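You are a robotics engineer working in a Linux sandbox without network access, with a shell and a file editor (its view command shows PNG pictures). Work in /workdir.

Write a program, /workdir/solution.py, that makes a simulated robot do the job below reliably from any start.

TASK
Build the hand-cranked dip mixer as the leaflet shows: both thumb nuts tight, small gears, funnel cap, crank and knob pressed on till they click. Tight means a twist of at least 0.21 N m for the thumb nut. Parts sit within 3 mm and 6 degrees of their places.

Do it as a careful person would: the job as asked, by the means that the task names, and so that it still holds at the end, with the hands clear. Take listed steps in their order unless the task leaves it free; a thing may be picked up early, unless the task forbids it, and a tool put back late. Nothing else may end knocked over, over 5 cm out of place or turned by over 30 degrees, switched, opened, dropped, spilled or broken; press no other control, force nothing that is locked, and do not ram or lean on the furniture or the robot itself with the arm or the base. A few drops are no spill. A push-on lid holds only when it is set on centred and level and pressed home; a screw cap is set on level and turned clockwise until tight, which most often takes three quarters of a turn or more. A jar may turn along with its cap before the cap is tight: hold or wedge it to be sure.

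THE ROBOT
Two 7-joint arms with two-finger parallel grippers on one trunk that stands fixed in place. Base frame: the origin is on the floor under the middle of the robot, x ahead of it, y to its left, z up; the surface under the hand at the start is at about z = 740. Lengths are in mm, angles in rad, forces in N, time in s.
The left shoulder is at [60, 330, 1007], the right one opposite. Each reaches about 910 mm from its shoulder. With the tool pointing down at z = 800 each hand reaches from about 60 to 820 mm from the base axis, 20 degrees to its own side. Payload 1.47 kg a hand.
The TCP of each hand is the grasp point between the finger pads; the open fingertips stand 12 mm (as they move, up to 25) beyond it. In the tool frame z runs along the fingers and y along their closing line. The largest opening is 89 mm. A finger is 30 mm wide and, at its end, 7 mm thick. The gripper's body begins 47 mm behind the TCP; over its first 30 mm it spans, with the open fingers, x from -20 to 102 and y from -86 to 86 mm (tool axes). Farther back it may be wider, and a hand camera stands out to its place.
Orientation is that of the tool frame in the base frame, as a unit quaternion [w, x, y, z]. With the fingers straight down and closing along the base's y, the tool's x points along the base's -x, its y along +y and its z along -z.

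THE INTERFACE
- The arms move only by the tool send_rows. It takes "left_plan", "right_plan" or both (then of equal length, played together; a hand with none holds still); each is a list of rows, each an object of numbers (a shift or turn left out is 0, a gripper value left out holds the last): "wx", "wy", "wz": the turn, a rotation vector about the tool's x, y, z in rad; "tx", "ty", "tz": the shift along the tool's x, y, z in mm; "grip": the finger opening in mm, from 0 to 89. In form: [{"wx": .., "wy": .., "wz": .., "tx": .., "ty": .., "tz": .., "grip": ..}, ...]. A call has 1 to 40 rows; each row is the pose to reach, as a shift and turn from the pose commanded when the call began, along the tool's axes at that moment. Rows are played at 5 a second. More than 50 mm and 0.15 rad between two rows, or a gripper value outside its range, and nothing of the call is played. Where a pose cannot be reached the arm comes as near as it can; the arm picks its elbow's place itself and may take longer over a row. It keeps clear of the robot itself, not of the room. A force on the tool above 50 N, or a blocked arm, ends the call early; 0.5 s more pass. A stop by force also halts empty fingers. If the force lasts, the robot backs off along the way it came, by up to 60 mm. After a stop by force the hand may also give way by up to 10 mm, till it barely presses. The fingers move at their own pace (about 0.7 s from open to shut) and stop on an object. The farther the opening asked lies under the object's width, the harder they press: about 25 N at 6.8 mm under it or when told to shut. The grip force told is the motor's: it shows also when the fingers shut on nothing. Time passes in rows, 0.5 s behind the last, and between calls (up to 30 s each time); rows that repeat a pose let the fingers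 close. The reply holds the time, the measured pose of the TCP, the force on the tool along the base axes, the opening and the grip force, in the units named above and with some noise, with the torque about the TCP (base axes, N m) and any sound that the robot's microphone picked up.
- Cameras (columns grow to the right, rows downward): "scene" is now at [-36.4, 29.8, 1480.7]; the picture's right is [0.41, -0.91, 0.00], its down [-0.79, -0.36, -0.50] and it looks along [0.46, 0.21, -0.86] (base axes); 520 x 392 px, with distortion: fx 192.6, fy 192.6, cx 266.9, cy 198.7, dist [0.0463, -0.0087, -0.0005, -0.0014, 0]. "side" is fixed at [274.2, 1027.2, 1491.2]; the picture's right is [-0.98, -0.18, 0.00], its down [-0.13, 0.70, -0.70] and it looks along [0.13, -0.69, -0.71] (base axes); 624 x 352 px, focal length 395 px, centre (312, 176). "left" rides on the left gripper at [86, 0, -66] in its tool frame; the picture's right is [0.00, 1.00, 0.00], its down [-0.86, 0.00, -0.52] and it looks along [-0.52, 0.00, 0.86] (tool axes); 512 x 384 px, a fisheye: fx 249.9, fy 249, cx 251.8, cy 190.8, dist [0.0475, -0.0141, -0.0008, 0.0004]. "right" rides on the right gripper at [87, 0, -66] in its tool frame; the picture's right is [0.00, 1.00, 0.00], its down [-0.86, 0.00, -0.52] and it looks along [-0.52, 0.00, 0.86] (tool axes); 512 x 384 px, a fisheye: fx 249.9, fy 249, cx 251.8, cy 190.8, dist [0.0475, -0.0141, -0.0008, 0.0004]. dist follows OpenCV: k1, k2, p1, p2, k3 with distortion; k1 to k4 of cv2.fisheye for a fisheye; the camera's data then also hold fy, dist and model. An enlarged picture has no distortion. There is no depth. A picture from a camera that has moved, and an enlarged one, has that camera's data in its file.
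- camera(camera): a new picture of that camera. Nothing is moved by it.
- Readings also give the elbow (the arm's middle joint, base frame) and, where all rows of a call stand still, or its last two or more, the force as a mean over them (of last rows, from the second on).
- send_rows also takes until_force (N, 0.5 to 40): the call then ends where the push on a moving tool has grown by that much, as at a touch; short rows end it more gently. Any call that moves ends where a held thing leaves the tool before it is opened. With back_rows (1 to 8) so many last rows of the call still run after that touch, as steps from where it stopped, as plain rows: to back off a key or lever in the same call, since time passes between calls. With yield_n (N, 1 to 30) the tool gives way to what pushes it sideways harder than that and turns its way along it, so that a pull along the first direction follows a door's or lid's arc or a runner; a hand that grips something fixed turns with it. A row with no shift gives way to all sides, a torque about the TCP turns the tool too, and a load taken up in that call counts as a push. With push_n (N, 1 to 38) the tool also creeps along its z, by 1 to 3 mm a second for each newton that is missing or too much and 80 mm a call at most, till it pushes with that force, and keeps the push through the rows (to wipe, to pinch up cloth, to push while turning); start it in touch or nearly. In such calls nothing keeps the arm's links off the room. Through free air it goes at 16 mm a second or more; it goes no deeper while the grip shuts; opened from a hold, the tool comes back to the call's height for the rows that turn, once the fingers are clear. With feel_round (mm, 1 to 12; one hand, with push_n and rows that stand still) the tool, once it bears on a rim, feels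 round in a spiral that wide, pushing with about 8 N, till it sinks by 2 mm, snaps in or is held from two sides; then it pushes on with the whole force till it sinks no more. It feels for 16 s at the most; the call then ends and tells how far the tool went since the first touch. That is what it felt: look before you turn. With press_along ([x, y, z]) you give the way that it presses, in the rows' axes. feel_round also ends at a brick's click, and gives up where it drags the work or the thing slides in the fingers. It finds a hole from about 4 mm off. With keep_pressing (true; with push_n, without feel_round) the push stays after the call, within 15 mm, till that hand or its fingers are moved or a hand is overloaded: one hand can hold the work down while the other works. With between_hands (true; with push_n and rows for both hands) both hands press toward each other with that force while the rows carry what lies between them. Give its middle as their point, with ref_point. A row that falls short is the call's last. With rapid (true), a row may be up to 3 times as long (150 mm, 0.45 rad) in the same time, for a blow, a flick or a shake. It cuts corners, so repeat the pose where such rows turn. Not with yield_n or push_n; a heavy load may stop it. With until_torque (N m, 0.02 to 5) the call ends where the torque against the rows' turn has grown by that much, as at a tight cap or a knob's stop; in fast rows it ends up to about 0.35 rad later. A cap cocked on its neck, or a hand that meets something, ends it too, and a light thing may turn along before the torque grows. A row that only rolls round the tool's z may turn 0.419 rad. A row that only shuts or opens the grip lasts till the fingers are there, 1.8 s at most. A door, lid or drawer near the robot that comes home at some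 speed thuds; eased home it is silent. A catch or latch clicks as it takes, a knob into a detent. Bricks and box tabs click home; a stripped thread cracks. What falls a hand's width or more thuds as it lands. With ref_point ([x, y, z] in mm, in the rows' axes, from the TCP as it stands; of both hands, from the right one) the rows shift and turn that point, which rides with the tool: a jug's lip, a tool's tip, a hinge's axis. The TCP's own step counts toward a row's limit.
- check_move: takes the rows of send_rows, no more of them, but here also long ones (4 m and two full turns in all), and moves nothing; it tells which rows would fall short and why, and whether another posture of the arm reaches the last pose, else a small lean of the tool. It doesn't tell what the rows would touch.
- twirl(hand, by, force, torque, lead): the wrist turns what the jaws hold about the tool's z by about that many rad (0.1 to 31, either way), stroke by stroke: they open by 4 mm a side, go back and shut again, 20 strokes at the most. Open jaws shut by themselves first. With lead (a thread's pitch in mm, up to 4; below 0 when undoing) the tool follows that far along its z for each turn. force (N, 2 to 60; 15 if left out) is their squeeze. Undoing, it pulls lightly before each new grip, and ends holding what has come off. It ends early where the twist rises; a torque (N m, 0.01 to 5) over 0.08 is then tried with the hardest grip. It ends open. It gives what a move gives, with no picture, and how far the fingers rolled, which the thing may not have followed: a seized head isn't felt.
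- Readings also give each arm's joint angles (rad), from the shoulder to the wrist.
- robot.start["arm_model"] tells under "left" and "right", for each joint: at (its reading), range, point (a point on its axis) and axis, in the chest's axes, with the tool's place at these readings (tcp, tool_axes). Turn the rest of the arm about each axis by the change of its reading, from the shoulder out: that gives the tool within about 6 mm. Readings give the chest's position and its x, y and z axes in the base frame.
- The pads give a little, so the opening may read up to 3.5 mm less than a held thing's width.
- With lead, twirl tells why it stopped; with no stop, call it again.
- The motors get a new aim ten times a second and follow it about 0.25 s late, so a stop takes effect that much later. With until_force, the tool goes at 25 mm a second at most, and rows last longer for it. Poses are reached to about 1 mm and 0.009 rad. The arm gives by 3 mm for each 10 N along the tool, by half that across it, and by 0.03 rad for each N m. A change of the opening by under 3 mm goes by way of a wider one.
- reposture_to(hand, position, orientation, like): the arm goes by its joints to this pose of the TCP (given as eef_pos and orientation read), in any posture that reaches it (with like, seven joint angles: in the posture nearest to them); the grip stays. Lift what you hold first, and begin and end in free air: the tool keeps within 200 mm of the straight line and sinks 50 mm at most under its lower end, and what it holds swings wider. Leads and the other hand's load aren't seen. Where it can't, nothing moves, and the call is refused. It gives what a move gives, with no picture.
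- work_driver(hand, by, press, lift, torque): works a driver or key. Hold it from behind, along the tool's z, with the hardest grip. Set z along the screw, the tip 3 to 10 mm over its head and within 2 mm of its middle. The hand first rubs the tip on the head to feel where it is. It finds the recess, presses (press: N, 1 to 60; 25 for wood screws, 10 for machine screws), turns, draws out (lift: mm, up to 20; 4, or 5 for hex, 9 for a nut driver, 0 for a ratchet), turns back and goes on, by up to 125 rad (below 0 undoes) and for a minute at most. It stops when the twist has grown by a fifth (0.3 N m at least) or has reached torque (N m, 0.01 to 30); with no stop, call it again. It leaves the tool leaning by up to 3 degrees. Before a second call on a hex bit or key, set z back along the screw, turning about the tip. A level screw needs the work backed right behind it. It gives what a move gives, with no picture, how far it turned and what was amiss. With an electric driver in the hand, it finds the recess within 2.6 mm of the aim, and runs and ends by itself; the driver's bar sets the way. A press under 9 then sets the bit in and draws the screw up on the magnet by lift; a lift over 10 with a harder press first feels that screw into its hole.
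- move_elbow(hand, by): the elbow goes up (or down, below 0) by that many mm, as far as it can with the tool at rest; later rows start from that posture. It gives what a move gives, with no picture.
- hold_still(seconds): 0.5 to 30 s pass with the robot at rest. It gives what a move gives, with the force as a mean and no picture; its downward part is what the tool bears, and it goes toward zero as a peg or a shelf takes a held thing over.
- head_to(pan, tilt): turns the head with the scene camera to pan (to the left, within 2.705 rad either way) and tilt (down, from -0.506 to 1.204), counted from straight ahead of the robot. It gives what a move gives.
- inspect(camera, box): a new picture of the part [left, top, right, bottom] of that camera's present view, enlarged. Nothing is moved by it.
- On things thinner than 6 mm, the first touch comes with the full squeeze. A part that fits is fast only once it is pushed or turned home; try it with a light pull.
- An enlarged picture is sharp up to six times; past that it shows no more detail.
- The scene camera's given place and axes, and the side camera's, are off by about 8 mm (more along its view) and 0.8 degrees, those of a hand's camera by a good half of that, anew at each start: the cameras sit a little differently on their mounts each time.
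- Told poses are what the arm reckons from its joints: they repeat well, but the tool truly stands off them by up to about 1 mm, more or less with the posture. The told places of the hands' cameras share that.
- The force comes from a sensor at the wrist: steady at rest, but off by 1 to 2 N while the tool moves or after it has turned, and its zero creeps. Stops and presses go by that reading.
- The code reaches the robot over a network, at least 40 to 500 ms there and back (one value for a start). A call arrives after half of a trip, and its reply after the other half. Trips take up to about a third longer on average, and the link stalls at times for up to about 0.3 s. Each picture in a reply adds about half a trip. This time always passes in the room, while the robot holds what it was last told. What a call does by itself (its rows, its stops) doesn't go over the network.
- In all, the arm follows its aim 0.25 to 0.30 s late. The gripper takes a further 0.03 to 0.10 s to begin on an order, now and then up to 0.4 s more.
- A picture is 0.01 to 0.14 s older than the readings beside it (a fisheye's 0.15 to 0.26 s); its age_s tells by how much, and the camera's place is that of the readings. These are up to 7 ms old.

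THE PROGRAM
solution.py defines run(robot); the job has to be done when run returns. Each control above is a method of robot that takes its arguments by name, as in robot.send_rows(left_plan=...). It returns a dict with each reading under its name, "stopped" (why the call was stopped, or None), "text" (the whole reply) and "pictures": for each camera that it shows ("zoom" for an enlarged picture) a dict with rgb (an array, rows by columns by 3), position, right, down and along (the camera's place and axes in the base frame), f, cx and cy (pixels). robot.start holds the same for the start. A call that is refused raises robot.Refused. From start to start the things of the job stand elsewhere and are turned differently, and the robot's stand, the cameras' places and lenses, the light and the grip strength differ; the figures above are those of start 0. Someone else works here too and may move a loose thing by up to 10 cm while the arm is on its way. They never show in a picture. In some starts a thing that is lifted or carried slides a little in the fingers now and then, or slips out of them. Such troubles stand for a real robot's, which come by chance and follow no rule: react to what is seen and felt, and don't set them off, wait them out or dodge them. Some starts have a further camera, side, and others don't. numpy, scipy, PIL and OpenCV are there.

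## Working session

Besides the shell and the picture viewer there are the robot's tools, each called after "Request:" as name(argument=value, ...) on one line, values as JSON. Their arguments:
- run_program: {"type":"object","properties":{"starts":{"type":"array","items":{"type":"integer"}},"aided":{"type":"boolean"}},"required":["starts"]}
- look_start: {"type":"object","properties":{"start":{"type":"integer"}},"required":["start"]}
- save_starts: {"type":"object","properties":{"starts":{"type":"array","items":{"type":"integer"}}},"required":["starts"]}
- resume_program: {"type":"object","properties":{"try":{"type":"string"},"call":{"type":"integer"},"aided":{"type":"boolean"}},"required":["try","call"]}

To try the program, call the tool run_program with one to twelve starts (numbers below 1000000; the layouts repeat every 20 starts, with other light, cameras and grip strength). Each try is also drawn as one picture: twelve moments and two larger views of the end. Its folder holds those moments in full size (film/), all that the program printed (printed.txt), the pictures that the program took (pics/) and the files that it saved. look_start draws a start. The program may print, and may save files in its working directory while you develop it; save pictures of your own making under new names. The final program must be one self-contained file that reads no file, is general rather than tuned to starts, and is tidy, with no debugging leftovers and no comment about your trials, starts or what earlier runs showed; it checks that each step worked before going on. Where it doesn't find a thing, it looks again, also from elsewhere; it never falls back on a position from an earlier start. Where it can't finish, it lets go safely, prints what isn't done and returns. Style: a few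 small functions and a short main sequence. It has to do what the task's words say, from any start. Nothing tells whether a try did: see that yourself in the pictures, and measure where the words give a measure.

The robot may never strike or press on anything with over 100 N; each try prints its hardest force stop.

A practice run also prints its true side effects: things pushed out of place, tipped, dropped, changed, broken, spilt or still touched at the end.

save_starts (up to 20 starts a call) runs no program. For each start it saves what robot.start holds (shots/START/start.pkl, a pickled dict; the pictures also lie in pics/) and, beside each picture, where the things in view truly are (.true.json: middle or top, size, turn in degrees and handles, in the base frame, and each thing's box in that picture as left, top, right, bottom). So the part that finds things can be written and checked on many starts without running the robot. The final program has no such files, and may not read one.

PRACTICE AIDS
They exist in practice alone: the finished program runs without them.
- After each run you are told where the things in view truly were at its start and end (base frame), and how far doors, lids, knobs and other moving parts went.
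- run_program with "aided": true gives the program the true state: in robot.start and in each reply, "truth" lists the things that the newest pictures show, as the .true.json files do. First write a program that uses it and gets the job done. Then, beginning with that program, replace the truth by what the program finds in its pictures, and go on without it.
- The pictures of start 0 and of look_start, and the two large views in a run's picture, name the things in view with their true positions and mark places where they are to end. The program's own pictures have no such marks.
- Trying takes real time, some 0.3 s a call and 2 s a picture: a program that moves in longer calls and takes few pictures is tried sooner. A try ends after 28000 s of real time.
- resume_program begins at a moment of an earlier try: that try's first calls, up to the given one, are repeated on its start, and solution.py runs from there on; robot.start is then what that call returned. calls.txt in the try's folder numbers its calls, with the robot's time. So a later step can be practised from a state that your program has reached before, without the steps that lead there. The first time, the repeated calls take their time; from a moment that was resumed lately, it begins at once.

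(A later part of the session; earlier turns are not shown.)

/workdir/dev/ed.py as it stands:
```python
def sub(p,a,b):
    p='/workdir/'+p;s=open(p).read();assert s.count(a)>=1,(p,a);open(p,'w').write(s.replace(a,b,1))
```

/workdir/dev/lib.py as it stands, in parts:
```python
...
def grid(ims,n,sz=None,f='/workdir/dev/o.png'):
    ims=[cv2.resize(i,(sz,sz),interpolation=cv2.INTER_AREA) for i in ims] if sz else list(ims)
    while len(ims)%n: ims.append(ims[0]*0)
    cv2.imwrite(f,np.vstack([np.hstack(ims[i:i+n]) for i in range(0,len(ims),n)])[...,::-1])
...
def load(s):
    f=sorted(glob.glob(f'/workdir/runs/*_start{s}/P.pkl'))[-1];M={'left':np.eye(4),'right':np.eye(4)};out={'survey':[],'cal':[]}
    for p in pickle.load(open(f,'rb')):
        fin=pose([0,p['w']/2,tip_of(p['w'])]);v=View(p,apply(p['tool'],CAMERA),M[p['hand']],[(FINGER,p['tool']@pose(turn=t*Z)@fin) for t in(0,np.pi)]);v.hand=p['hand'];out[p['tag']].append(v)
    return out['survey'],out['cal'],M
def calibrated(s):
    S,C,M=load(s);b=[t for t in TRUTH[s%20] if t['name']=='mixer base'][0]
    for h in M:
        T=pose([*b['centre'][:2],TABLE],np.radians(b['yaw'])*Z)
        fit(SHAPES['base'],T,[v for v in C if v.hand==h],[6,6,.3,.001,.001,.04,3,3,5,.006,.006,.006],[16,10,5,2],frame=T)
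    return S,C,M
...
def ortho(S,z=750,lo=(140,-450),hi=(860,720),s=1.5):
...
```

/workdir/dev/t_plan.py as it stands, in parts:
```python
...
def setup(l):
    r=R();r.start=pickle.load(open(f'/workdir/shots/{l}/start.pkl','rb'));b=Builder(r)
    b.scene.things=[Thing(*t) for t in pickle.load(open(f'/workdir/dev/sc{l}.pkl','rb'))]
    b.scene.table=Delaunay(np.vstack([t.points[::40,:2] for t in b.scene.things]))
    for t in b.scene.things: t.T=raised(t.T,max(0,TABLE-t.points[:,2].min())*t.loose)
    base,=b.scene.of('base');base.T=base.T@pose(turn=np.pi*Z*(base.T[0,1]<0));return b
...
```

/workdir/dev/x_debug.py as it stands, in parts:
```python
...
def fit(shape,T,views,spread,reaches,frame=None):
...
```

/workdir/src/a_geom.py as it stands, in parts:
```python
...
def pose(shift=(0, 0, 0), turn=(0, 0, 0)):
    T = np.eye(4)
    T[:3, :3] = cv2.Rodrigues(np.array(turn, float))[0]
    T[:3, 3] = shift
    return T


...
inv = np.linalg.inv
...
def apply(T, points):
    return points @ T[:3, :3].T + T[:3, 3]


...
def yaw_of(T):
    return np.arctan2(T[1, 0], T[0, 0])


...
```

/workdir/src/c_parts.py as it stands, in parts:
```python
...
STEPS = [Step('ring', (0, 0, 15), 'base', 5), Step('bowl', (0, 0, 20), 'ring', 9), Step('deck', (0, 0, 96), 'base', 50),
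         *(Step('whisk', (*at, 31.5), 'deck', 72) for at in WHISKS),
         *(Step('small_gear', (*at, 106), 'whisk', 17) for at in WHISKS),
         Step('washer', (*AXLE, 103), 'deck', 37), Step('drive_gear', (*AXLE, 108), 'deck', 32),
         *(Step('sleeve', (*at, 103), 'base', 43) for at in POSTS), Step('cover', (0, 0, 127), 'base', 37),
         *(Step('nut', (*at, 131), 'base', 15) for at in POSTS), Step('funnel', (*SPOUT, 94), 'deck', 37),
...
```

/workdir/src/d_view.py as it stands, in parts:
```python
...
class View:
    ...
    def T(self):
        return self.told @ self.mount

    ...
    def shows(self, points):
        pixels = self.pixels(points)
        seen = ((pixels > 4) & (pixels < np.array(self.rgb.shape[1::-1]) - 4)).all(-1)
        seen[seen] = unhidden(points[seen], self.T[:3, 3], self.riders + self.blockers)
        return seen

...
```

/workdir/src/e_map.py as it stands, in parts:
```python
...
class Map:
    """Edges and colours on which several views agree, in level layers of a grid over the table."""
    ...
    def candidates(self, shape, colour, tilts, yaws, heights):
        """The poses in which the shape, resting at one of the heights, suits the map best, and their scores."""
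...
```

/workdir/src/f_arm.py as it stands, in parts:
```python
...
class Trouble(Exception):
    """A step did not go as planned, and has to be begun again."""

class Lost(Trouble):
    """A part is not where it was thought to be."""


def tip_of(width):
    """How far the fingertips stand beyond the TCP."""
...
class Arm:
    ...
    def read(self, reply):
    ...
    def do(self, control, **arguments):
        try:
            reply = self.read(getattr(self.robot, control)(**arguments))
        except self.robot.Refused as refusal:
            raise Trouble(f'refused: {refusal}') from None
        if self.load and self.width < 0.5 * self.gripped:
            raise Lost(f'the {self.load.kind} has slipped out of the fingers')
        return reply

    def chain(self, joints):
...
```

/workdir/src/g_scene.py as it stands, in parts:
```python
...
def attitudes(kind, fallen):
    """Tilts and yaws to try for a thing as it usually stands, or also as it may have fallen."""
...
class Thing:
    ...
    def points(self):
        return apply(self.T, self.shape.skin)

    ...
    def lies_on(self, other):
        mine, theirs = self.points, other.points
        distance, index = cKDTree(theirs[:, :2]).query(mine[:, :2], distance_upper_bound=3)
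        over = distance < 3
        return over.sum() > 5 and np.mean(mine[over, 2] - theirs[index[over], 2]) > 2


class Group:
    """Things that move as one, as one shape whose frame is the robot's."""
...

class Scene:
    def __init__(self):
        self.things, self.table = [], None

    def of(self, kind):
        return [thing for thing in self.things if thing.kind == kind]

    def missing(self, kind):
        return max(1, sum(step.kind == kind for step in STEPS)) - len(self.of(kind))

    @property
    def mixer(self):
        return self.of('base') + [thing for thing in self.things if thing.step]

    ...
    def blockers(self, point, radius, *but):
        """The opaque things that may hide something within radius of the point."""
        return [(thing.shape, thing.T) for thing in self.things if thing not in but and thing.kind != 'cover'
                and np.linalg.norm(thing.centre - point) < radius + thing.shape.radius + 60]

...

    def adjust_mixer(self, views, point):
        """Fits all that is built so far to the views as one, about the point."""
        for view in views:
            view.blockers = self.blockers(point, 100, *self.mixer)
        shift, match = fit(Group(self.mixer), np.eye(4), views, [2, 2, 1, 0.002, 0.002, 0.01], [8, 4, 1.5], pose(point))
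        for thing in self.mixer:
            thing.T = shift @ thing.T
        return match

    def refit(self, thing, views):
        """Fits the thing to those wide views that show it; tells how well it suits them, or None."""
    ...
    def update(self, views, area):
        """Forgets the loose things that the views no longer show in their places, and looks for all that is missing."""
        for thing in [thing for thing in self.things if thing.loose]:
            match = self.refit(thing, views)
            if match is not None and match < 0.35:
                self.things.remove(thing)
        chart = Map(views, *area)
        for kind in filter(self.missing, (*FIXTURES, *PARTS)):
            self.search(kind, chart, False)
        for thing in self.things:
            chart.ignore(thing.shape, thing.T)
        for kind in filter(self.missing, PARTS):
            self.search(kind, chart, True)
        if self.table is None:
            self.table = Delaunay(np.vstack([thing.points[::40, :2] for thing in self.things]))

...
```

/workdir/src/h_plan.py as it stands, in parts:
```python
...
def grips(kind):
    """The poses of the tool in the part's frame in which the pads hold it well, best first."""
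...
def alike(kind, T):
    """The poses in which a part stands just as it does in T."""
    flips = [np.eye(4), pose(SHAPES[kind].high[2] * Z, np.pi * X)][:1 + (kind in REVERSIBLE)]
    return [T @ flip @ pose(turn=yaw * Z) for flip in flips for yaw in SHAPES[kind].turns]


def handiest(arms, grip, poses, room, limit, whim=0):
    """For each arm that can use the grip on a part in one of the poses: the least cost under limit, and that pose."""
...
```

```bash
cd /workdir; cat dev/x_debug.py dev/build.sh dev/resume.sh dev/lg.sh dev/t_plan.py dev/t_scene.py dev/lib.py dev/ed.py
```

```text
# ======== development wrapper
import pickle,base64,zlib,sys,traceback,time
np.set_printoptions(precision=2,suppress=True,linewidth=220)
LOG=open('log.txt','w');NCALL=[0];NOW=[0.];NFIT=[0];KIND={id(s):k for k,s in SHAPES.items()};KEEP=[]
def log(*a):
    print(f'[{NCALL[0]} t{NOW[0]:.0f}]',*a,file=LOG,flush=True)
class Spy:
    def __init__(s,r): s.r=r;s.start=r.start;s.Refused=r.Refused
    def __getattr__(s,name):
        def call(**k):
            NCALL[0]+=1
            try: r=getattr(s.r,name)(**k)
            except s.r.Refused as e: log('REFUSED',name,e);raise
            NOW[0]=r.get('time_s',NOW[0])
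            if name not in('inspect','hold_still') and (name!='reposture_to' or r['stopped']):
                h=k.get('hand') or ('left' if 'left_plan' in k else 'right');rows=k.get(h+'_plan',[{}])
                extra={a:b for a,b in r.items() if a not in('text','time_s','pictures','stopped','truth') and not a.startswith(('left','right','chest','head ','head,','stopped'))}
                log('   ',name,h[0],len(rows),{a:round(b,2) for a,b in rows[-1].items() if abs(b)>.009 or a=='grip'},{a:(np.round(b,2).tolist() if not isinstance(b,str) else b) for a,b in k.items() if not a.endswith('plan') and a!='hand'} or '','->',np.array(r[h+'_eef_pos']),'F',np.array(r[h+'_contact_force']),'M',np.array(r[h+'_wrist_torque']),'w',r[h+'_width'],'g',r[h+'_grasp_force'],extra or '',r['stopped'] or '',[l for l in r['text'].split('\n') if not l.startswith(('left','right','chest','head','time_s','stopped','heard','the left tool','the right tool'))] or '')
            return r
        return call
def overlay(v,shape,T0,T,size=400):
    im=v.rgb.copy()
    L=shape.outline(apply(inv(T),v.T[:3,3]));p=apply(T,L[:,:3]);p=p[v.shows(p)]
    for u in v.pixels(p): cv2.circle(im,(u*16).astype(int).tolist(),12,(0,255,255),-1,cv2.LINE_AA,4)
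    return cv2.resize(im,(size,size),interpolation=cv2.INTER_AREA)
_fit=fit;QUIET=[0]
def fit(shape,T,views,spread,reaches,frame=None):
    T2,m=_fit(shape,T,views,spread,reaches,frame)
    if not QUIET[0]:
        F=pose(apply(T,shape.centre)) if frame is None else frame;D=inv(F)@T2@inv(T)@F;k=KIND.get(id(shape),'mixer');NFIT[0]+=1
        log(f'  fit#{NFIT[0]}',k,len(views),'m %.2f'%m,'d',D[:3,3],'deg',np.degrees(turn_of(D)),'at',T2[:3,3],'tilt %.1f'%np.degrees(angle(T2[:3,2],Z)))
        if len(views)<3:
            im=np.hstack([overlay(v,shape,T,T2) for v in views]);cv2.putText(im,f'{NFIT[0]} {k} {m:.2f}',(4,16),0,.55,(255,255,0),2)
            cv2.imwrite(f'fit{NFIT[0]:03d}.jpg',im[...,::-1])
            pickle.dump((k,T,T2,spread,reaches,frame,[(v.told,v.mount.copy(),v.f,v.middle,cv2.imencode('.jpg',v.rgb,[1,97])[1],[(KIND.get(id(s),'finger'),P) for s,P in v.riders+v.blockers]) for v in views],[(t.kind,t.T) for t in getattr(shape,'things',[])]),open(f'fit{NFIT[0]:03d}.pkl','wb'))
    return T2,m
_update=Scene.update
def update(self,views,area):
    QUIET[0]=1;t=time.time();before={id(x):x.centre for x in self.things}
    try: _update(self,views,area)
    finally: QUIET[0]=0
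    log('update',len(views),'%.0fs'%(time.time()-t),'missing',[k for k in {**FIXTURES,**PARTS} if self.missing(k)],'new',[(x.kind,x.centre.round().astype(int).tolist(),round(np.degrees(angle(x.T[:3,2],Z)))) for x in self.things if id(x) not in before])
    if len(views)<10 or before: pickle.dump([(v.told,v.mount.copy(),v.f,v.middle,cv2.imencode('.jpg',v.rgb,[1,95])[1],[]) for v in views],open(f'scan{NCALL[0]:04d}.pkl','wb'))
Scene.update=update
_choose=choose
def choose(arms,thing,*a,**k):
    t=time.time();p=_choose(arms,thing,*a,**k)
    log(' choose',thing.kind,'%.1fs'%(time.time()-t),p and f'{p.arm.side} cost {p.cost:.1f} tilt {np.degrees(p.grip.tilt):.0f} w {p.grip.width} G {p.grip.T[:3,3]}')
    return p
_init=Trouble.__init__
def _tinit(s,*a): log('TROUBLE',*a);_init(s,*a)
Trouble.__init__=_tinit
def state(b):
    return dict(things=[(t.kind,t.T,t.step and STEPS.index(t.step)) for t in b.scene.things],table=b.scene.table and b.scene.table.points,arms=[{k:v for k,v in vars(a).items() if k not in('robot','load')} for a in b.arms])
_build=Builder.build_in
def build_in(self,step):
    n=STEPS.index(step);log('==== STEP',n,step.kind);pickle.dump(state(self),open(f'state{n:02d}_{NCALL[0]}.pkl','wb'))
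    return _build(self,step)
Builder.build_in=build_in
RESUME=None
_Binit=Builder.__init__
def Binit(self,robot):
    if RESUME is None: return _Binit(self,robot)
    s=pickle.loads(zlib.decompress(base64.b64decode(RESUME)));NCALL[0]=s['call'];self.arms=[];self.scene=Scene();self.whim=0
    for d in s['arms']:
        a=Arm.__new__(Arm);a.__dict__.update(d);a.robot=robot;a.load=None;a.heard='';self.arms.append(a);a.read(robot.hold_still(seconds=.5))
    for k,T,n in s['things']:
        t=Thing(k,T);t.step=None if n is None else STEPS[n];self.scene.things.append(t)
    self.scene.table=Delaunay(s['table']);self.get_bearings=lambda:None
    done=[t.step for t in self.scene.things];self.build_in=lambda step:None if step in done else Builder.build_in(self,step)
Builder.__init__=Binit
_run=run
def run(robot):
    try: _run(Spy(robot))
    except Exception: log(traceback.format_exc());print(traceback.format_exc()[-300:])
    log('END');print('calls',NCALL[0],'t',NOW[0])
#!/bin/bash
# usage: dev/build.sh [extra dev files appended]
cd /workdir; cat src/*.py "$@" > solution.py; python3 -m py_compile solution.py && wc -l solution.py
#!/bin/bash
# usage: dev/resume.sh runs/NNN_startK/stateNN_CALL.pkl [extra.py] : builds solution.py with that state embedded
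cd /workdir; python3 - "$1" > /tmp/resume.py <<'P'
import sys,pickle,zlib,base64,re
s=pickle.load(open(sys.argv[1],'rb'));s['call']=int(re.findall(r'_(\d+)\.pkl',sys.argv[1])[0])
print('RESUME=%r'%base64.b64encode(zlib.compress(pickle.dumps(s))).decode())
P
shift; dev/build.sh dev/x_debug.py /tmp/resume.py "$@"
#!/bin/bash
# compact log: dev/lg.sh RUN [from-step] [to-step]
awk -v a="${2:--1}" -v b="${3:-99}" 'BEGIN{s=-1} /==== STEP/{s=$5} s>=a && s<=b' /workdir/runs/$1*/log.txt | grep -v "{'grip'" | sed -E "s/stopped in row ([0-9]+) \((left|right) hand\): the force on the tool changed by as.*/STOP\1/; s/send_rows //; s/'//g; s/ +/ /g; s/\[ /[/g; s/ \]/]/g; s/until_force/uf/; s/ g [0-9.]+//; s/ t[0-9]+\]/]/" | cut -c1-${W:-200}
exec(open('/workdir/dev/lib.py').read())
class R:
    Refused=Exception
def setup(l):
    r=R();r.start=pickle.load(open(f'/workdir/shots/{l}/start.pkl','rb'));b=Builder(r)
    b.scene.things=[Thing(*t) for t in pickle.load(open(f'/workdir/dev/sc{l}.pkl','rb'))]
    b.scene.table=Delaunay(np.vstack([t.points[::40,:2] for t in b.scene.things]))
    for t in b.scene.things: t.T=raised(t.T,max(0,TABLE-t.points[:,2].min())*t.loose)
    base,=b.scene.of('base');base.T=base.T@pose(turn=np.pi*Z*(base.T[0,1]<0));return b
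def show(p): return p and f'{p.arm.side[0].upper()}{np.degrees(p.grip.tilt):.0f}:{p.cost:.0f}'
if __name__=='__main__':
  for l in map(int,sys.argv[1:]):
    b=setup(l);sc=b.scene;out=[];t0=time.time()
    for st in STEPS:
        c=[t for t in sc.of(st.kind) if t.loose]
        if not c: out.append(st.kind+' MISSING');break
        on=lambda t:[o for o in sc.things if o.loose and o is not t and o.lies_on(t)]
        th=min(c,key=lambda t:len(on(t)))
        for o in on(th):
            p=choose(b.arms,o,sc.free_places(o),b.room(o));out.append(f'(aside {o.kind} {show(p)})')
            if p: o.T=p.give
        steep=0 if st.kind=='nut' else .4 if st.kind in CLICKING else 4
        seat=sc.seat(st)[0];p=choose(b.arms,th,[seat],b.room(th),steep)
        if not p:
            p=choose(b.arms,th,sc.free_places(th),b.room(th));out.append(f'(relay {show(p)})')
            if p: th.T=p.give;p=choose(b.arms,th,[seat],b.room(th),steep)
        out.append(f'{st.kind[:6]} {show(p)}');th.T=seat;th.step=st
    print(l,'%.0fs'%(time.time()-t0),' '.join(out),flush=True)
exec(open('/workdir/dev/lib.py').read())
_s=Scene.search
def search(self,k,ch,th):
    n=len(self.things);_r=self.refit;ms=[]
    self.refit=lambda t,v:(ms.append((t,_r(t,v))),ms[-1][1])[1]
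    _s(self,k,ch,th);del self.refit
    if th: print('   ',k,[(t.centre.round().astype(int).tolist(),round(np.degrees(angle(t.T[:3,2],Z))),round(float(dict(ms)[t]),2)) for t in self.things[n:]],'others',sorted([round(float(m or 0),2) for t,m in ms if t not in self.things])[::-1][:3])
Scene.search=search
for s in map(int,sys.argv[1:]):
    S,C,M=calibrated(s);t=time.time();sc=Scene();sc.update(S,AREA);bad=[]
    for k in PARTS:
        if sc.missing(k): bad.append('missing '+k)
        for tr in truth(s,k):
            if not sc.of(k): continue
            th=min(sc.of(k),key=lambda x:np.linalg.norm(x.centre-tr['centre']));e=np.linalg.norm(th.centre-tr['centre']);tl=np.degrees(angle(th.T[:3,2],Z))
            if e>5 or abs(tl-tr['tilt'])>10: bad.append(f"{k} e{e:.0f} tilt {tl:.0f}/{tr['tilt']}")
    print(s,round(time.time()-t),[k for k in FIXTURES if sc.missing(k)],bad,flush=True)
    pickle.dump([(t.kind,t.T) for t in sc.things],open(f'/workdir/dev/sc{s%20}.pkl','wb'))
import glob,pickle,sys,time
for f in sorted(glob.glob('/workdir/src/*.py')): exec(compile(open(f).read(),f,'exec'))
np.set_printoptions(precision=2,suppress=True,linewidth=200)
cv2.setNumThreads(1)
NAMES={'bowl ring':'ring','dip bowl':'bowl','drive gear':'drive_gear','feed funnel':'funnel','gear cover':'cover','gear deck':'deck','mixer base':'base','mixer whisk':'whisk','small gear':'small_gear','spacer sleeve':'sleeve','thrust washer':'washer','thumb nut':'nut'}
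def draw(v,shape,T,im=None,s=1,col=(0,255,255)):
    im=cv2.resize(v.rgb,None,fx=s,fy=s,interpolation=cv2.INTER_CUBIC) if im is None else im
    L=shape.outline(apply(inv(T),v.T[:3,3]));p=apply(T,L[:,:3]);p=p[v.shows(p)]
    for u in (v.pixels(p)+.5)*s-.5: cv2.circle(im,(u*16).astype(int).tolist(),12,col,-1,cv2.LINE_AA,4)
    return im
def survey(s):
    FM=pickle.load(open('/workdir/dev/mounts.pkl','rb'))
    return [View(p,FM[s,p['hand']]) for p in pickle.load(open(f'/workdir/dev/S/{s}.pkl','rb')) if p['tag']=='survey']
def grid(ims,n,sz=None,f='/workdir/dev/o.png'):
    ims=[cv2.resize(i,(sz,sz),interpolation=cv2.INTER_AREA) for i in ims] if sz else list(ims)
    while len(ims)%n: ims.append(ims[0]*0)
    cv2.imwrite(f,np.vstack([np.hstack(ims[i:i+n]) for i in range(0,len(ims),n)])[...,::-1])
TRUTH=pickle.load(open('/workdir/dev/truth.pkl','rb'))
def load(s):
    f=sorted(glob.glob(f'/workdir/runs/*_start{s}/P.pkl'))[-1];M={'left':np.eye(4),'right':np.eye(4)};out={'survey':[],'cal':[]}
    for p in pickle.load(open(f,'rb')):
        fin=pose([0,p['w']/2,tip_of(p['w'])]);v=View(p,apply(p['tool'],CAMERA),M[p['hand']],[(FINGER,p['tool']@pose(turn=t*Z)@fin) for t in(0,np.pi)]);v.hand=p['hand'];out[p['tag']].append(v)
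    return out['survey'],out['cal'],M
def calibrated(s):
    S,C,M=load(s);b=[t for t in TRUTH[s%20] if t['name']=='mixer base'][0]
    for h in M:
        T=pose([*b['centre'][:2],TABLE],np.radians(b['yaw'])*Z)
        fit(SHAPES['base'],T,[v for v in C if v.hand==h],[6,6,.3,.001,.001,.04,3,3,5,.006,.006,.006],[16,10,5,2],frame=T)
    return S,C,M
def truth(s,kind): return [t for t in TRUTH[s%20] if NAMES.get(t['name'])==kind]
def ortho(S,z=750,lo=(140,-450),hi=(860,720),s=1.5):
    x,y=np.meshgrid(np.arange(hi[0],lo[0],-1/s),np.arange(hi[1],lo[1],-1/s),indexing='ij');P=np.dstack([x,y,0*x+z])
    best=np.full(x.shape,1e9);im=np.zeros((*x.shape,3),np.uint8)
    for v in S:
        px=v.pixels(P);ok=((px>2)&(px<509)).all(2);d=np.hypot(x-v.T[0,3],y-v.T[1,3]);u=ok&(d<best)
        im[u]=cv2.remap(v.rgb,px,None,cv2.INTER_LINEAR)[u];best[u]=d[u]
    for X_ in range(200,900,100): cv2.putText(im,str(X_),(0,int((hi[0]-X_)*s)),0,.5,(0,0,255))
    for Y_ in range(-400,800,100): cv2.putText(im,str(Y_),(int((hi[1]-Y_)*s),12),0,.5,(0,0,255))
    return im
STARTS=[40,21,22,43,24,25,46,27,28,29,30,31,32,33,34,35,36,37,38,39]
def close12(tag):
    P=pickle.load(open('/workdir/dev/close12.pkl','rb'));M,D=pickle.load(open('/workdir/dev/d12.pkl','rb'))[:2]
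    vs=[View(p,M[p['hand']].copy()) for p in P if p['tag']==tag][:3];return vs,[d[1] for d in D.values() if d[0]==tag][0]
def unpack(vs):
    out=[]
    for told,mount,f,mid,jpg,bl in vs:
        v=View.__new__(View);v.told,v.mount,v.f,v.middle,v.rgb,v.gradients=told,mount,f,mid,cv2.imdecode(jpg,1),{}
        v.riders=[(FINGER if k=='finger' else SHAPES[k],P) for k,P in bl];v.blockers=[];out.append(v)
    return out
def loadfit(run,n):
    k,T,T2,spread,reaches,frame,vs,grp=pickle.load(open(glob.glob(f'/workdir/runs/{run}*/fit{n:03d}.pkl')[0],'rb'))
    return k,T,T2,spread,reaches,frame,unpack(vs),grp
def sub(p,a,b):
    p='/workdir/'+p;s=open(p).read();assert s.count(a)>=1,(p,a);open(p,'w').write(s.replace(a,b,1))
```

```bash
cd /workdir; mkdir -p dev/frozen/v1; cp src/*.py dev/frozen/v1/; export OMP_NUM_THREADS=1 OPENBLAS_NUM_THREADS=1
nohup python3 dev/t_scene.py 40 21 22 43 24 25 46 27 28 29 30 31 32 33 34 35 36 37 38 39 > dev/scene.log 2>&1 &
sleep 8; W=230 dev/lg.sh 015 12 12 | head -70
```

```text
[668] ==== STEP 12 nut
[668] choose nut 1.2s left cost 3.3 tilt 0 w 29 G [-0. -0. 33.22]
[676] fit#16 nut 2 m 0.60 d [1.16 -0.22 -0.38] deg [0.29 -0.22 -7.52] at [414.39 46.65 749.54] tilt 1.6
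[676] fit#17 nut 2 m 0.59 d [1.19 -0.19 -0.38] deg [1.33 -0.38 11.02] at [414.47 46.76 749.53] tilt 1.2
[676] fit#18 nut 2 m 0.60 d [1.17 -0.2 -0.39] deg [0.81 -0.3 1.85] at [414.43 46.71 749.53] tilt 1.3
[676] fit#19 nut 2 m 0.56 d [0.16 -0.02 0.06] deg [0. 0. -0.18] at [414.78 46.71 749.58] tilt 0.0
[676] fit#20 nut 2 m 0.61 d [0. -0. 0.] deg [0. -0. 0.02] at [414.43 46.71 749.53] tilt 1.3
[676] choose nut 0.6s left cost 3.3 tilt 0 w 29 G [-0. -0. 33.22]
[680] fit#21 nut 1 m 0.69 d [-0.15 0.03 0.17] deg [0.01 -0.01 0.] at [414.28 46.74 749.7] tilt 1.3
[681] l 3 {tx: 0.12, ty: 0.18, tz: 14.26} {uf: 5} -> [415.3 46.7 788.7] F [0. 0.1 0.1] M [-0.02 -0.01 0.01] w 41.2 
[682] l 3 {tx: -0.03, ty: -0.13, tz: 5.96} {uf: 4} -> [415.3 46.3 782.9] F [0. -0.2 -0.1] M [0.02 0. 0.] w 41.2 
[684] l 3 {tx: -0.36, ty: 0.24, tz: -20.0} -> [414.7 46.7 802.5] F [0.1 0. -0.1] M [-0.01 0.01 0.] w 28.8 
[686] fit#22 nut 1 m 0.70 d [-0.39 0.11 -0.05] deg [0. 0.01 0.04] at [413.4 46.74 768.79] tilt 1.2
[686] fit#23 nut 1 m 0.69 d [-0.38 0.12 -0.13] deg [0.15 0.48 0.05] at [413.55 46.7 768.87] tilt 0.8
[693] fit#24 mixer 2 m 0.37 d [-1.12 -0.42 -0.05] deg [0.02 0.01 0.06] at [-0.95 -0.54 -0.1] tilt 0.0
[693] fit#25 base 2 m 0.60 d [-0.12 0.9 -0.] deg [0.05 -0. -0.02] at [493.15 224.5 740.] tilt 0.1
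[696] fit#26 nut 1 m 0.64 d [0.03 0.13 0.01] deg [0. 0. -0.06] at [498.09 297.13 900.86] tilt 0.1
[696] fit#27 nut 1 m 0.64 d [0.06 0.15 -0.03] deg [0.16 0.18 -0.01] at [498.18 297.13 900.9] tilt 0.3
[697] l 1 {tx: 0.45, ty: 0.58} -> [498.9 296.1 934.3] F [0.1 -0.2 -0.1] M [0.04 0.02 0.] w 28.8 
[698] l 1 {tx: -0.07, ty: -0.3} -> [499. 295.6 934.2] F [-0.1 -0.1 -0.3] M [0.02 -0.02 0.] w 28.8 
[699] l 17 {tx: -0.49, ty: -0.91, tz: 32.77} {uf: 5} -> [498.8 296.4 912.2] F [0.2 0.1 0.3] M [0.01 0.03 0.] w 28.8 STOP13
[699] HEIGHT 7.780599857055222
[700] twirl l 1 {} {by: 6.3, force: 20, torque: 0.28, lead: 1.25} -> [498.9 296.3 910.7] F [0.3 0.2 -0.1] M [-0.04 0.05 0.] w 44.4 {fingers rolled: 6.301, strokes: 4} [fingers rolled: 6.301, strokes: 4]
[702] fit#28 nut 1 m 0.55 d [0.08 0.11 -0.88] deg [-0. -0. -0.74] at [498.36 296.25 877.88] tilt 0.4
[702] fit#29 nut 1 m 0.54 d [0.07 0.09 -0.89] deg [-0. 0. -9.77] at [498.34 296.23 877.87] tilt 0.4
[702] fit#30 nut 1 m 0.55 d [0.12 0.12 -0.85] deg [0. 0. 8.28] at [498.4 296.27 877.91] tilt 0.4
[702] NUT 0.5537776 6.903567004598585
[703] twirl l 1 {} {by: 6.3, force: 20, torque: 0.28, lead: 1.25} -> [498.6 296.4 909.5] F [0.1 0.3 0.] M [-0.04 0. 0.] w 44.4 {fingers rolled: 6.301, strokes: 4} [fingers rolled: 6.301, strokes: 4]
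[705] fit#31 nut 1 m 0.57 d [0.06 -0.04 -1.16] deg [-0. 0. -0.89] at [498.42 296.21 876.73] tilt 0.4
[705] fit#32 nut 1 m 0.56 d [0.04 -0.05 -1.18] deg [-0. 0. -9.98] at [498.39 296.2 876.7] tilt 0.4
[705] fit#33 nut 1 m 0.56 d [0.08 -0.04 -1.14] deg [0. 0. 8.23] at [498.45 296.22 876.74] tilt 0.4
[705] NUT 0.56822896 5.74731499663244
[706] twirl l 1 {} {by: 6.3, force: 20, torque: 0.28, lead: 1.25} -> [498.2 296.2 908.4] F [0. 0.2 0.1] M [-0.03 0. 0.01] w 44.4 {fingers rolled: 6.301, strokes: 4} [fingers rolled: 6.301, strokes: 4]
[708] fit#34 nut 1 m 0.57 d [-0.01 -0.07 -1.22] deg [-0. -0. -1.47] at [498.41 296.14 875.51] tilt 0.4
[708] fit#35 nut 1 m 0.55 d [-0.03 -0.08 -1.24] deg [-0. -0. -10.64] at [498.38 296.12 875.49] tilt 0.4
[708] fit#36 nut 1 m 0.55 d [0.01 -0.06 -1.21] deg [0. 0. 7.68] at [498.44 296.15 875.52] tilt 0.4
[708] NUT 0.56746364 4.53132769218962
[709] twirl l 1 {} {by: 6.3, force: 20, torque: 0.28, lead: 1.25} -> [498.4 296.2 907.1] F [0.1 0.3 -0.1] M [-0.05 0. 0.] w 44.4 {fingers rolled: 6.301, strokes: 4} [fingers rolled: 6.301, strokes: 4]
[711] fit#37 nut 1 m 0.58 d [0.16 0.01 -1.55] deg [0. 0. -0.9] at [498.57 296.15 873.96] tilt 0.4
[711] fit#38 nut 1 m 0.55 d [0.13 0.01 -1.58] deg [-0. 0. -10.04] at [498.53 296.15 873.94] tilt 0.4
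[711] fit#39 nut 1 m 0.58 d [0.17 0.02 -1.54] deg [0. 0. 8.2] at [498.59 296.16 873.97] tilt 0.4
[711] NUT 0.57769334 2.9909457057754025
[712] twirl l 1 {} {by: 6.3, force: 20, torque: 0.28, lead: 1.25} -> [497.7 296.3 905.7] F [0. 0.4 -0.1] M [-0.06 0. 0.] w 44.4 {fingers rolled: 6.301, strokes: 4} [fingers rolled: 6.301, strokes: 4]
[714] fit#40 nut 1 m 0.58 d [0.03 0.01 -1.] deg [-0. -0. -0.29] at [498.62 296.17 872.98] tilt 0.4
[714] fit#41 nut 1 m 0.57 d [0.01 0. -1.01] deg [-0. -0. -9.42] at [498.59 296.16 872.96] tilt 0.4
[714] fit#42 nut 1 m 0.57 d [0.04 0.01 -0.98] deg [0. -0. 8.85] at [498.64 296.18 872.99] tilt 0.4
[714] NUT 0.58465904 1.99525550239332
[715] twirl l 1 {} {by: 6.3, force: 20, torque: 0.28, lead: 1.25} -> [498. 296.2 904.8] F [0. 0.3 0.] M [-0.05 0.01 0.01] w 44.4 {fingers rolled: 6.301, strokes: 4} [fingers rolled: 6.301, strokes: 4]
[717] fit#43 nut 1 m 0.59 d [0.04 0.15 -1.02] deg [-0. -0. -0.77] at [498.65 296.32 871.95] tilt 0.4
[717] fit#44 nut 1 m 0.56 d [0.03 0.14 -1.04] deg [-0. 0. -9.86] at [498.64 296.3 871.94] tilt 0.4
[717] fit#45 nut 1 m 0.56 d [0.05 0.16 -1.01] deg [0. -0. 8.34] at [498.68 296.33 871.96] tilt 0.4
[717] NUT 0.58589566 0.9702710741505598
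[718] twirl l 1 {} {by: 6.3, force: 20, torque: 0.28, lead: 1.25} -> [498.4 296.2 904.9] F [0.1 0.4 -0.1] M [-0.06 0.01 0.] w 44.4 {fingers rolled: 0.017, strokes: 2} the twist at the wrist rose to the torque asked for [fingers ro
[720] fit#46 nut 1 m 0.19 d [0.06 0.01 -0.85] deg [0. -0. 4.3] at [498.72 296.34 871.1] tilt 0.4
[720] fit#47 nut 1 m 0.58 d [0.07 0.15 -0.04] deg [-0. -0. 5.4] at [498.73 296.48 871.92] tilt 0.4
[720] fit#48 nut 1 m 0.57 d [0.04 0.13 -0.03] deg [-0. -0. -4.54] at [498.69 296.45 871.92] tilt 0.4
[720] NUT 0.58435136 0.9349431063302518
[722] l 3 {tz: -20.0} -> [497.9 296.1 925.1] F [-0.1 0.4 -0.2] M [-0.07 -0.02 0.] w 56.4 
[728] fit#49 nut 2 m 0.60 d [0.24 -0.19 0.78] deg [-1.74 -0.32 9.58] at [498.68 295.91 871.76] tilt 1.8
[728] fit#50 nut 2 m 0.60 d [0.25 -0.2 0.78] deg [-1.78 -0.43 0.12] at [498.69 295.89 871.76] tilt 1.9
[728] fit#51 nut 2 m 0.60 d [0.2 -0.2 0.77] deg [-1.8 -0.32 -9.41] at [498.6 295.88 871.75] tilt 1.9
[728] fit#52 nut 2 m 0.56 d [-0.07 0.1 -0.12] deg [-0. 0. -0.02] at [498.54 296.25 871.64] tilt 0.0
[728] fit#53 nut 2 m 0.61 d [0.01 0. 0.] deg [-0.01 -0.01 -0.01] at [498.7 295.89 871.77] tilt 1.9
```

```bash
cd /workdir; ls runs/015_start42 | grep -v '^fit' | head -30; cat runs/015_start42/printed.txt | tail -5; cat runs/015_start42/*.txt | grep -v '^\[' | grep -iv '^ *[0-9]' | head -40 | cut -c1-400
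```

```text
calls.txt
film
film.png
log.txt
pics
printed.txt
solution.py
state11_621.pkl
state12_668.pkl
state13_728.pkl
state14_789.pkl
state15_830.pkl
state16_876.pkl
state17_915.pkl
calls 955 t 1577.2
calls 955 t 1577.2
```

```bash
cd /workdir; cat > /tmp/e1.py <<'P'
exec(open('/workdir/dev/ed.py').read())
sub('src/f_arm.py','''class Lost(Trouble):
    """A part is not where it was thought to be."""


''','')
sub('src/f_arm.py','''        if self.load and self.width < 0.5 * self.gripped:
            raise Lost(f'the {self.load.kind} has slipped out of the fingers')
''','''        if self.load and self.width < 0.5 * self.gripped:
            lost, self.load = self.load, None
            raise Trouble(f'the {lost.kind} has slipped out of the fingers')
''')
sub('src/g_scene.py','''class Scene:
    def __init__(self):
        self.things, self.table = [], None
''','''class Scene:
    """The things that stand on the table or on one another, and the kind of part that is in a hand instead."""

    def __init__(self):
        self.things, self.carried, self.table = [], None, None
''')
sub('src/g_scene.py','''        return max(1, sum(step.kind == kind for step in STEPS)) - len(self.of(kind))
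''','''        return max(1, sum(step.kind == kind for step in STEPS)) - len(self.of(kind)) - (kind == self.carried)

    def on_top_of(self, thing):
        return [other for other in self.things if other.loose and other is not thing and other.lies_on(thing)]
''')
sub('src/g_scene.py','''    def adjust_mixer(self, views, point):
        """Fits all that is built so far to the views as one, about the point."""
        for view in views:
            view.blockers = self.blockers(point, 100, *self.mixer)
        shift, match = fit(Group(self.mixer), np.eye(4), views, [2, 2, 1, 0.002, 0.002, 0.01], [8, 4, 1.5], pose(point))
        for thing in self.mixer:
            thing.T = shift @ thing.T
        return match
''','''    def adjust_mixer(self, views, point, shifts=(np.eye(4),), turn=0.01):
        """Fits all that is built so far to the views as one, about the point, starting from the best of the shifts."""
        for view in views:
            view.blockers = self.blockers(point, 100, *self.mixer)
        fits = [fit(Group(self.mixer), shift, views, [2, 2, 0.5, 0.001, 0.001, turn], [8, 4, 1.5], pose(apply(shift, point)))
                for shift in shifts]
        shift, match = max(fits, key=lambda entry: entry[1])
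        for thing in self.mixer:
            thing.T = shift @ thing.T
        return match

    def follow_mixer(self, chart):
        """Finds the mixer again if the chart shows that it has been moved."""
        base, = self.of('base')
        views = [view for view in chart.views if view.shows(base.points[::50]).mean() > 0.8][:6]
        if len(views) > 1 and self.adjust_mixer(views, base.centre, turn=0.03) < 0.3:
            guesses = chart.candidates(base.shape, 'green', *attitudes('base', False), [0])[:6]
            poses = [T @ pose(turn=np.pi * Z * (T[:3, 0] @ base.T[:3, 0] < 0)) for T, _ in guesses]
            self.adjust_mixer(views, base.centre, [np.eye(4), *(T @ inv(base.T) for T in poses)], 0.05)
''')
sub('src/g_scene.py','''        for thing in [thing for thing in self.things if thing.loose]:
            match = self.refit(thing, views)
            if match is not None and match < 0.35:
                self.things.remove(thing)
        chart = Map(views, *area)
''','''        chart = Map(views, *area)
        if self.of('base'):
            self.follow_mixer(chart)
        for thing in [thing for thing in self.things if thing.loose]:
            match = self.refit(thing, views)
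            if match is not None and match < 0.35:
                self.things.remove(thing)
''')
P
python3 /tmp/e1.py; cat dev/scene.log; cat > /tmp/t6.py <<'P'
exec(open('/workdir/dev/t_plan.py').read().split("if __name__")[0])
for l,kind in ((6,'crank'),(0,'whisk'),(12,'crank')):
    b=setup(l);sc=b.scene
    for th in sc.of(kind):
        print(l,kind,th.centre,th.T[:3,:3].round(2).tolist(),'base',sc.of('base')[0].T[:3,3],np.degrees(yaw_of(sc.of('base')[0].T)))
        room=b.room(th);takes=alike(kind,th.T)
        ok=[(round(np.degrees(g.tilt)),g.width,round(g.cost,1),{a.side[0]:round(c[0],1) for a,c in h.items()}) for g in grips(kind) if (h:=handiest(b.arms,g,takes,room,40))]
        print(len(grips(kind)),ok[:12])
print(collections.Counter((round(np.degrees(g.tilt)),g.width) for g in grips('crank')))
P
export OMP_NUM_THREADS=1 OPENBLAS_NUM_THREADS=1; python3 /tmp/t6.py
```

```text
6 crank [ 312.01 -108.94  752.03] [[0.48, 0.02, -0.88], [0.87, -0.13, 0.47], [-0.11, -0.99, -0.08]] base [531.31  65.35 740.01] -90.85023513909907
92 []
0 whisk [ 620.45 -146.22  785.52] [[1.0, -0.01, -0.03], [0.01, 1.0, 0.01], [0.03, -0.01, 1.0]] base [394.88 219.76 740.03] -89.7550699334207
27 [(0, 11.8, np.float64(0.8), {'r': np.float64(0.3)}), (0, 11.8, np.float64(0.9), {'r': np.float64(0.3)}), (0, 11.8, np.float64(1.1), {'r': np.float64(0.3)}), (20, 11.8, np.float64(2.4), {'r': np.float64(0.7), 'l': np.float64(0.6)}), (20, 11.8, np.float64(2.6), {'r': np.float64(0.7), 'l': np.float64(0.6)}), (20, 11.8, np.float64(3.0), {'r': np.float64(0.7), 'l': np.float64(0.6)}), (20, 11.8, np.float64(3.1), {'r': np.float64(0.7), 'l': np.float64(0.6)}), (-20, 11.8, np.float64(3.4), {'r': np.float64(1.6), 'l': np.float64(2.1)}), (20, 11.8, np.float64(3.5), {'r': np.float64(0.7), 'l': np.float64(0.6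)}), (-20, 11.8, np.float64(3.6), {'r': np.float64(1.6), 'l': np.float64(2.1)}), (35, 11.8, np.float64(3.9), {'r': np.float64(1.1), 'l': np.float64(1.0)}), (-20, 11.8, np.float64(4.0), {'r': np.float64(1.5), 'l': np.float64(2.1)})]
0 whisk [404.83  99.31 753.59] [[-0.08, -0.27, -0.96], [0.01, -0.96, 0.27], [-1.0, 0.01, 0.08]] base [394.88 219.76 740.03] -89.7550699334207
27 []
12 crank [566.84 114.65 755.6 ] [[0.71, 0.69, 0.15], [-0.67, 0.72, -0.18], [-0.23, 0.03, 0.97]] base [445.11 218.78 740.  ] -89.9599326841715
92 [(0, 26, np.float64(0.7), {'r': np.float64(1.8)}), (0, 26, np.float64(0.7), {'l': np.float64(8.5), 'r': np.float64(8.7)}), (0, 26, np.float64(0.8), {'r': np.float64(1.7)}), (0, 26, np.float64(0.8), {'l': np.float64(8.5), 'r': np.float64(8.7)}), (0, 26, np.float64(1.0), {'r': np.float64(1.7)}), (0, 26, np.float64(1.0), {'l': np.float64(8.5), 'r': np.float64(8.7)}), (0, 26, np.float64(1.7), {'r': np.float64(1.7)}), (0, 26, np.float64(1.7), {'l': np.float64(7.3), 'r': np.float64(7.5)}), (20, 26, np.float64(2.2), {'l': np.float64(0.8), 'r': np.float64(1.0)}), (20, 26, np.float64(2.3), {'l': np.float64(0.8), 'r': np.float64(1.0)}), (20, 26, np.float64(2.9), {'l': np.float64(0.9), 'r': np.float64(1.1)}), (20, 26, np.float64(2.9), {'l': np.float64(0.7), 'r': np.float64(0.9)})]
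Counter({(20, 26): 12, (-20, 26): 12, (0, 26): 8, (35, 26): 8, (-35, 26): 8, (0, 77): 6, (50, 26): 6, (-50, 26): 6, (20, 77): 4, (-20, 77): 4, (35, 77): 4, (-35, 77): 4, (65, 26): 3, (-65, 26): 3, (50, 77): 2, (-50, 77): 2})
```

```bash
cd /workdir; cat > /tmp/v.py <<'P'
exec(open('/workdir/dev/lib.py').read())
ims=[]
for s,c in ((46,(312,-109)),(40,(405,99)),(32,(567,115))):
    S,C,M=calibrated(s)
    ims.append(ortho(S,750,(c[0]-130,c[1]-130),(c[0]+130,c[1]+130),1.6))
grid(ims,3,420)
P
export OMP_NUM_THREADS=1 OPENBLAS_NUM_THREADS=1; python3 /tmp/v.py; cat dev/scene.log
```

```text
(no output)
```

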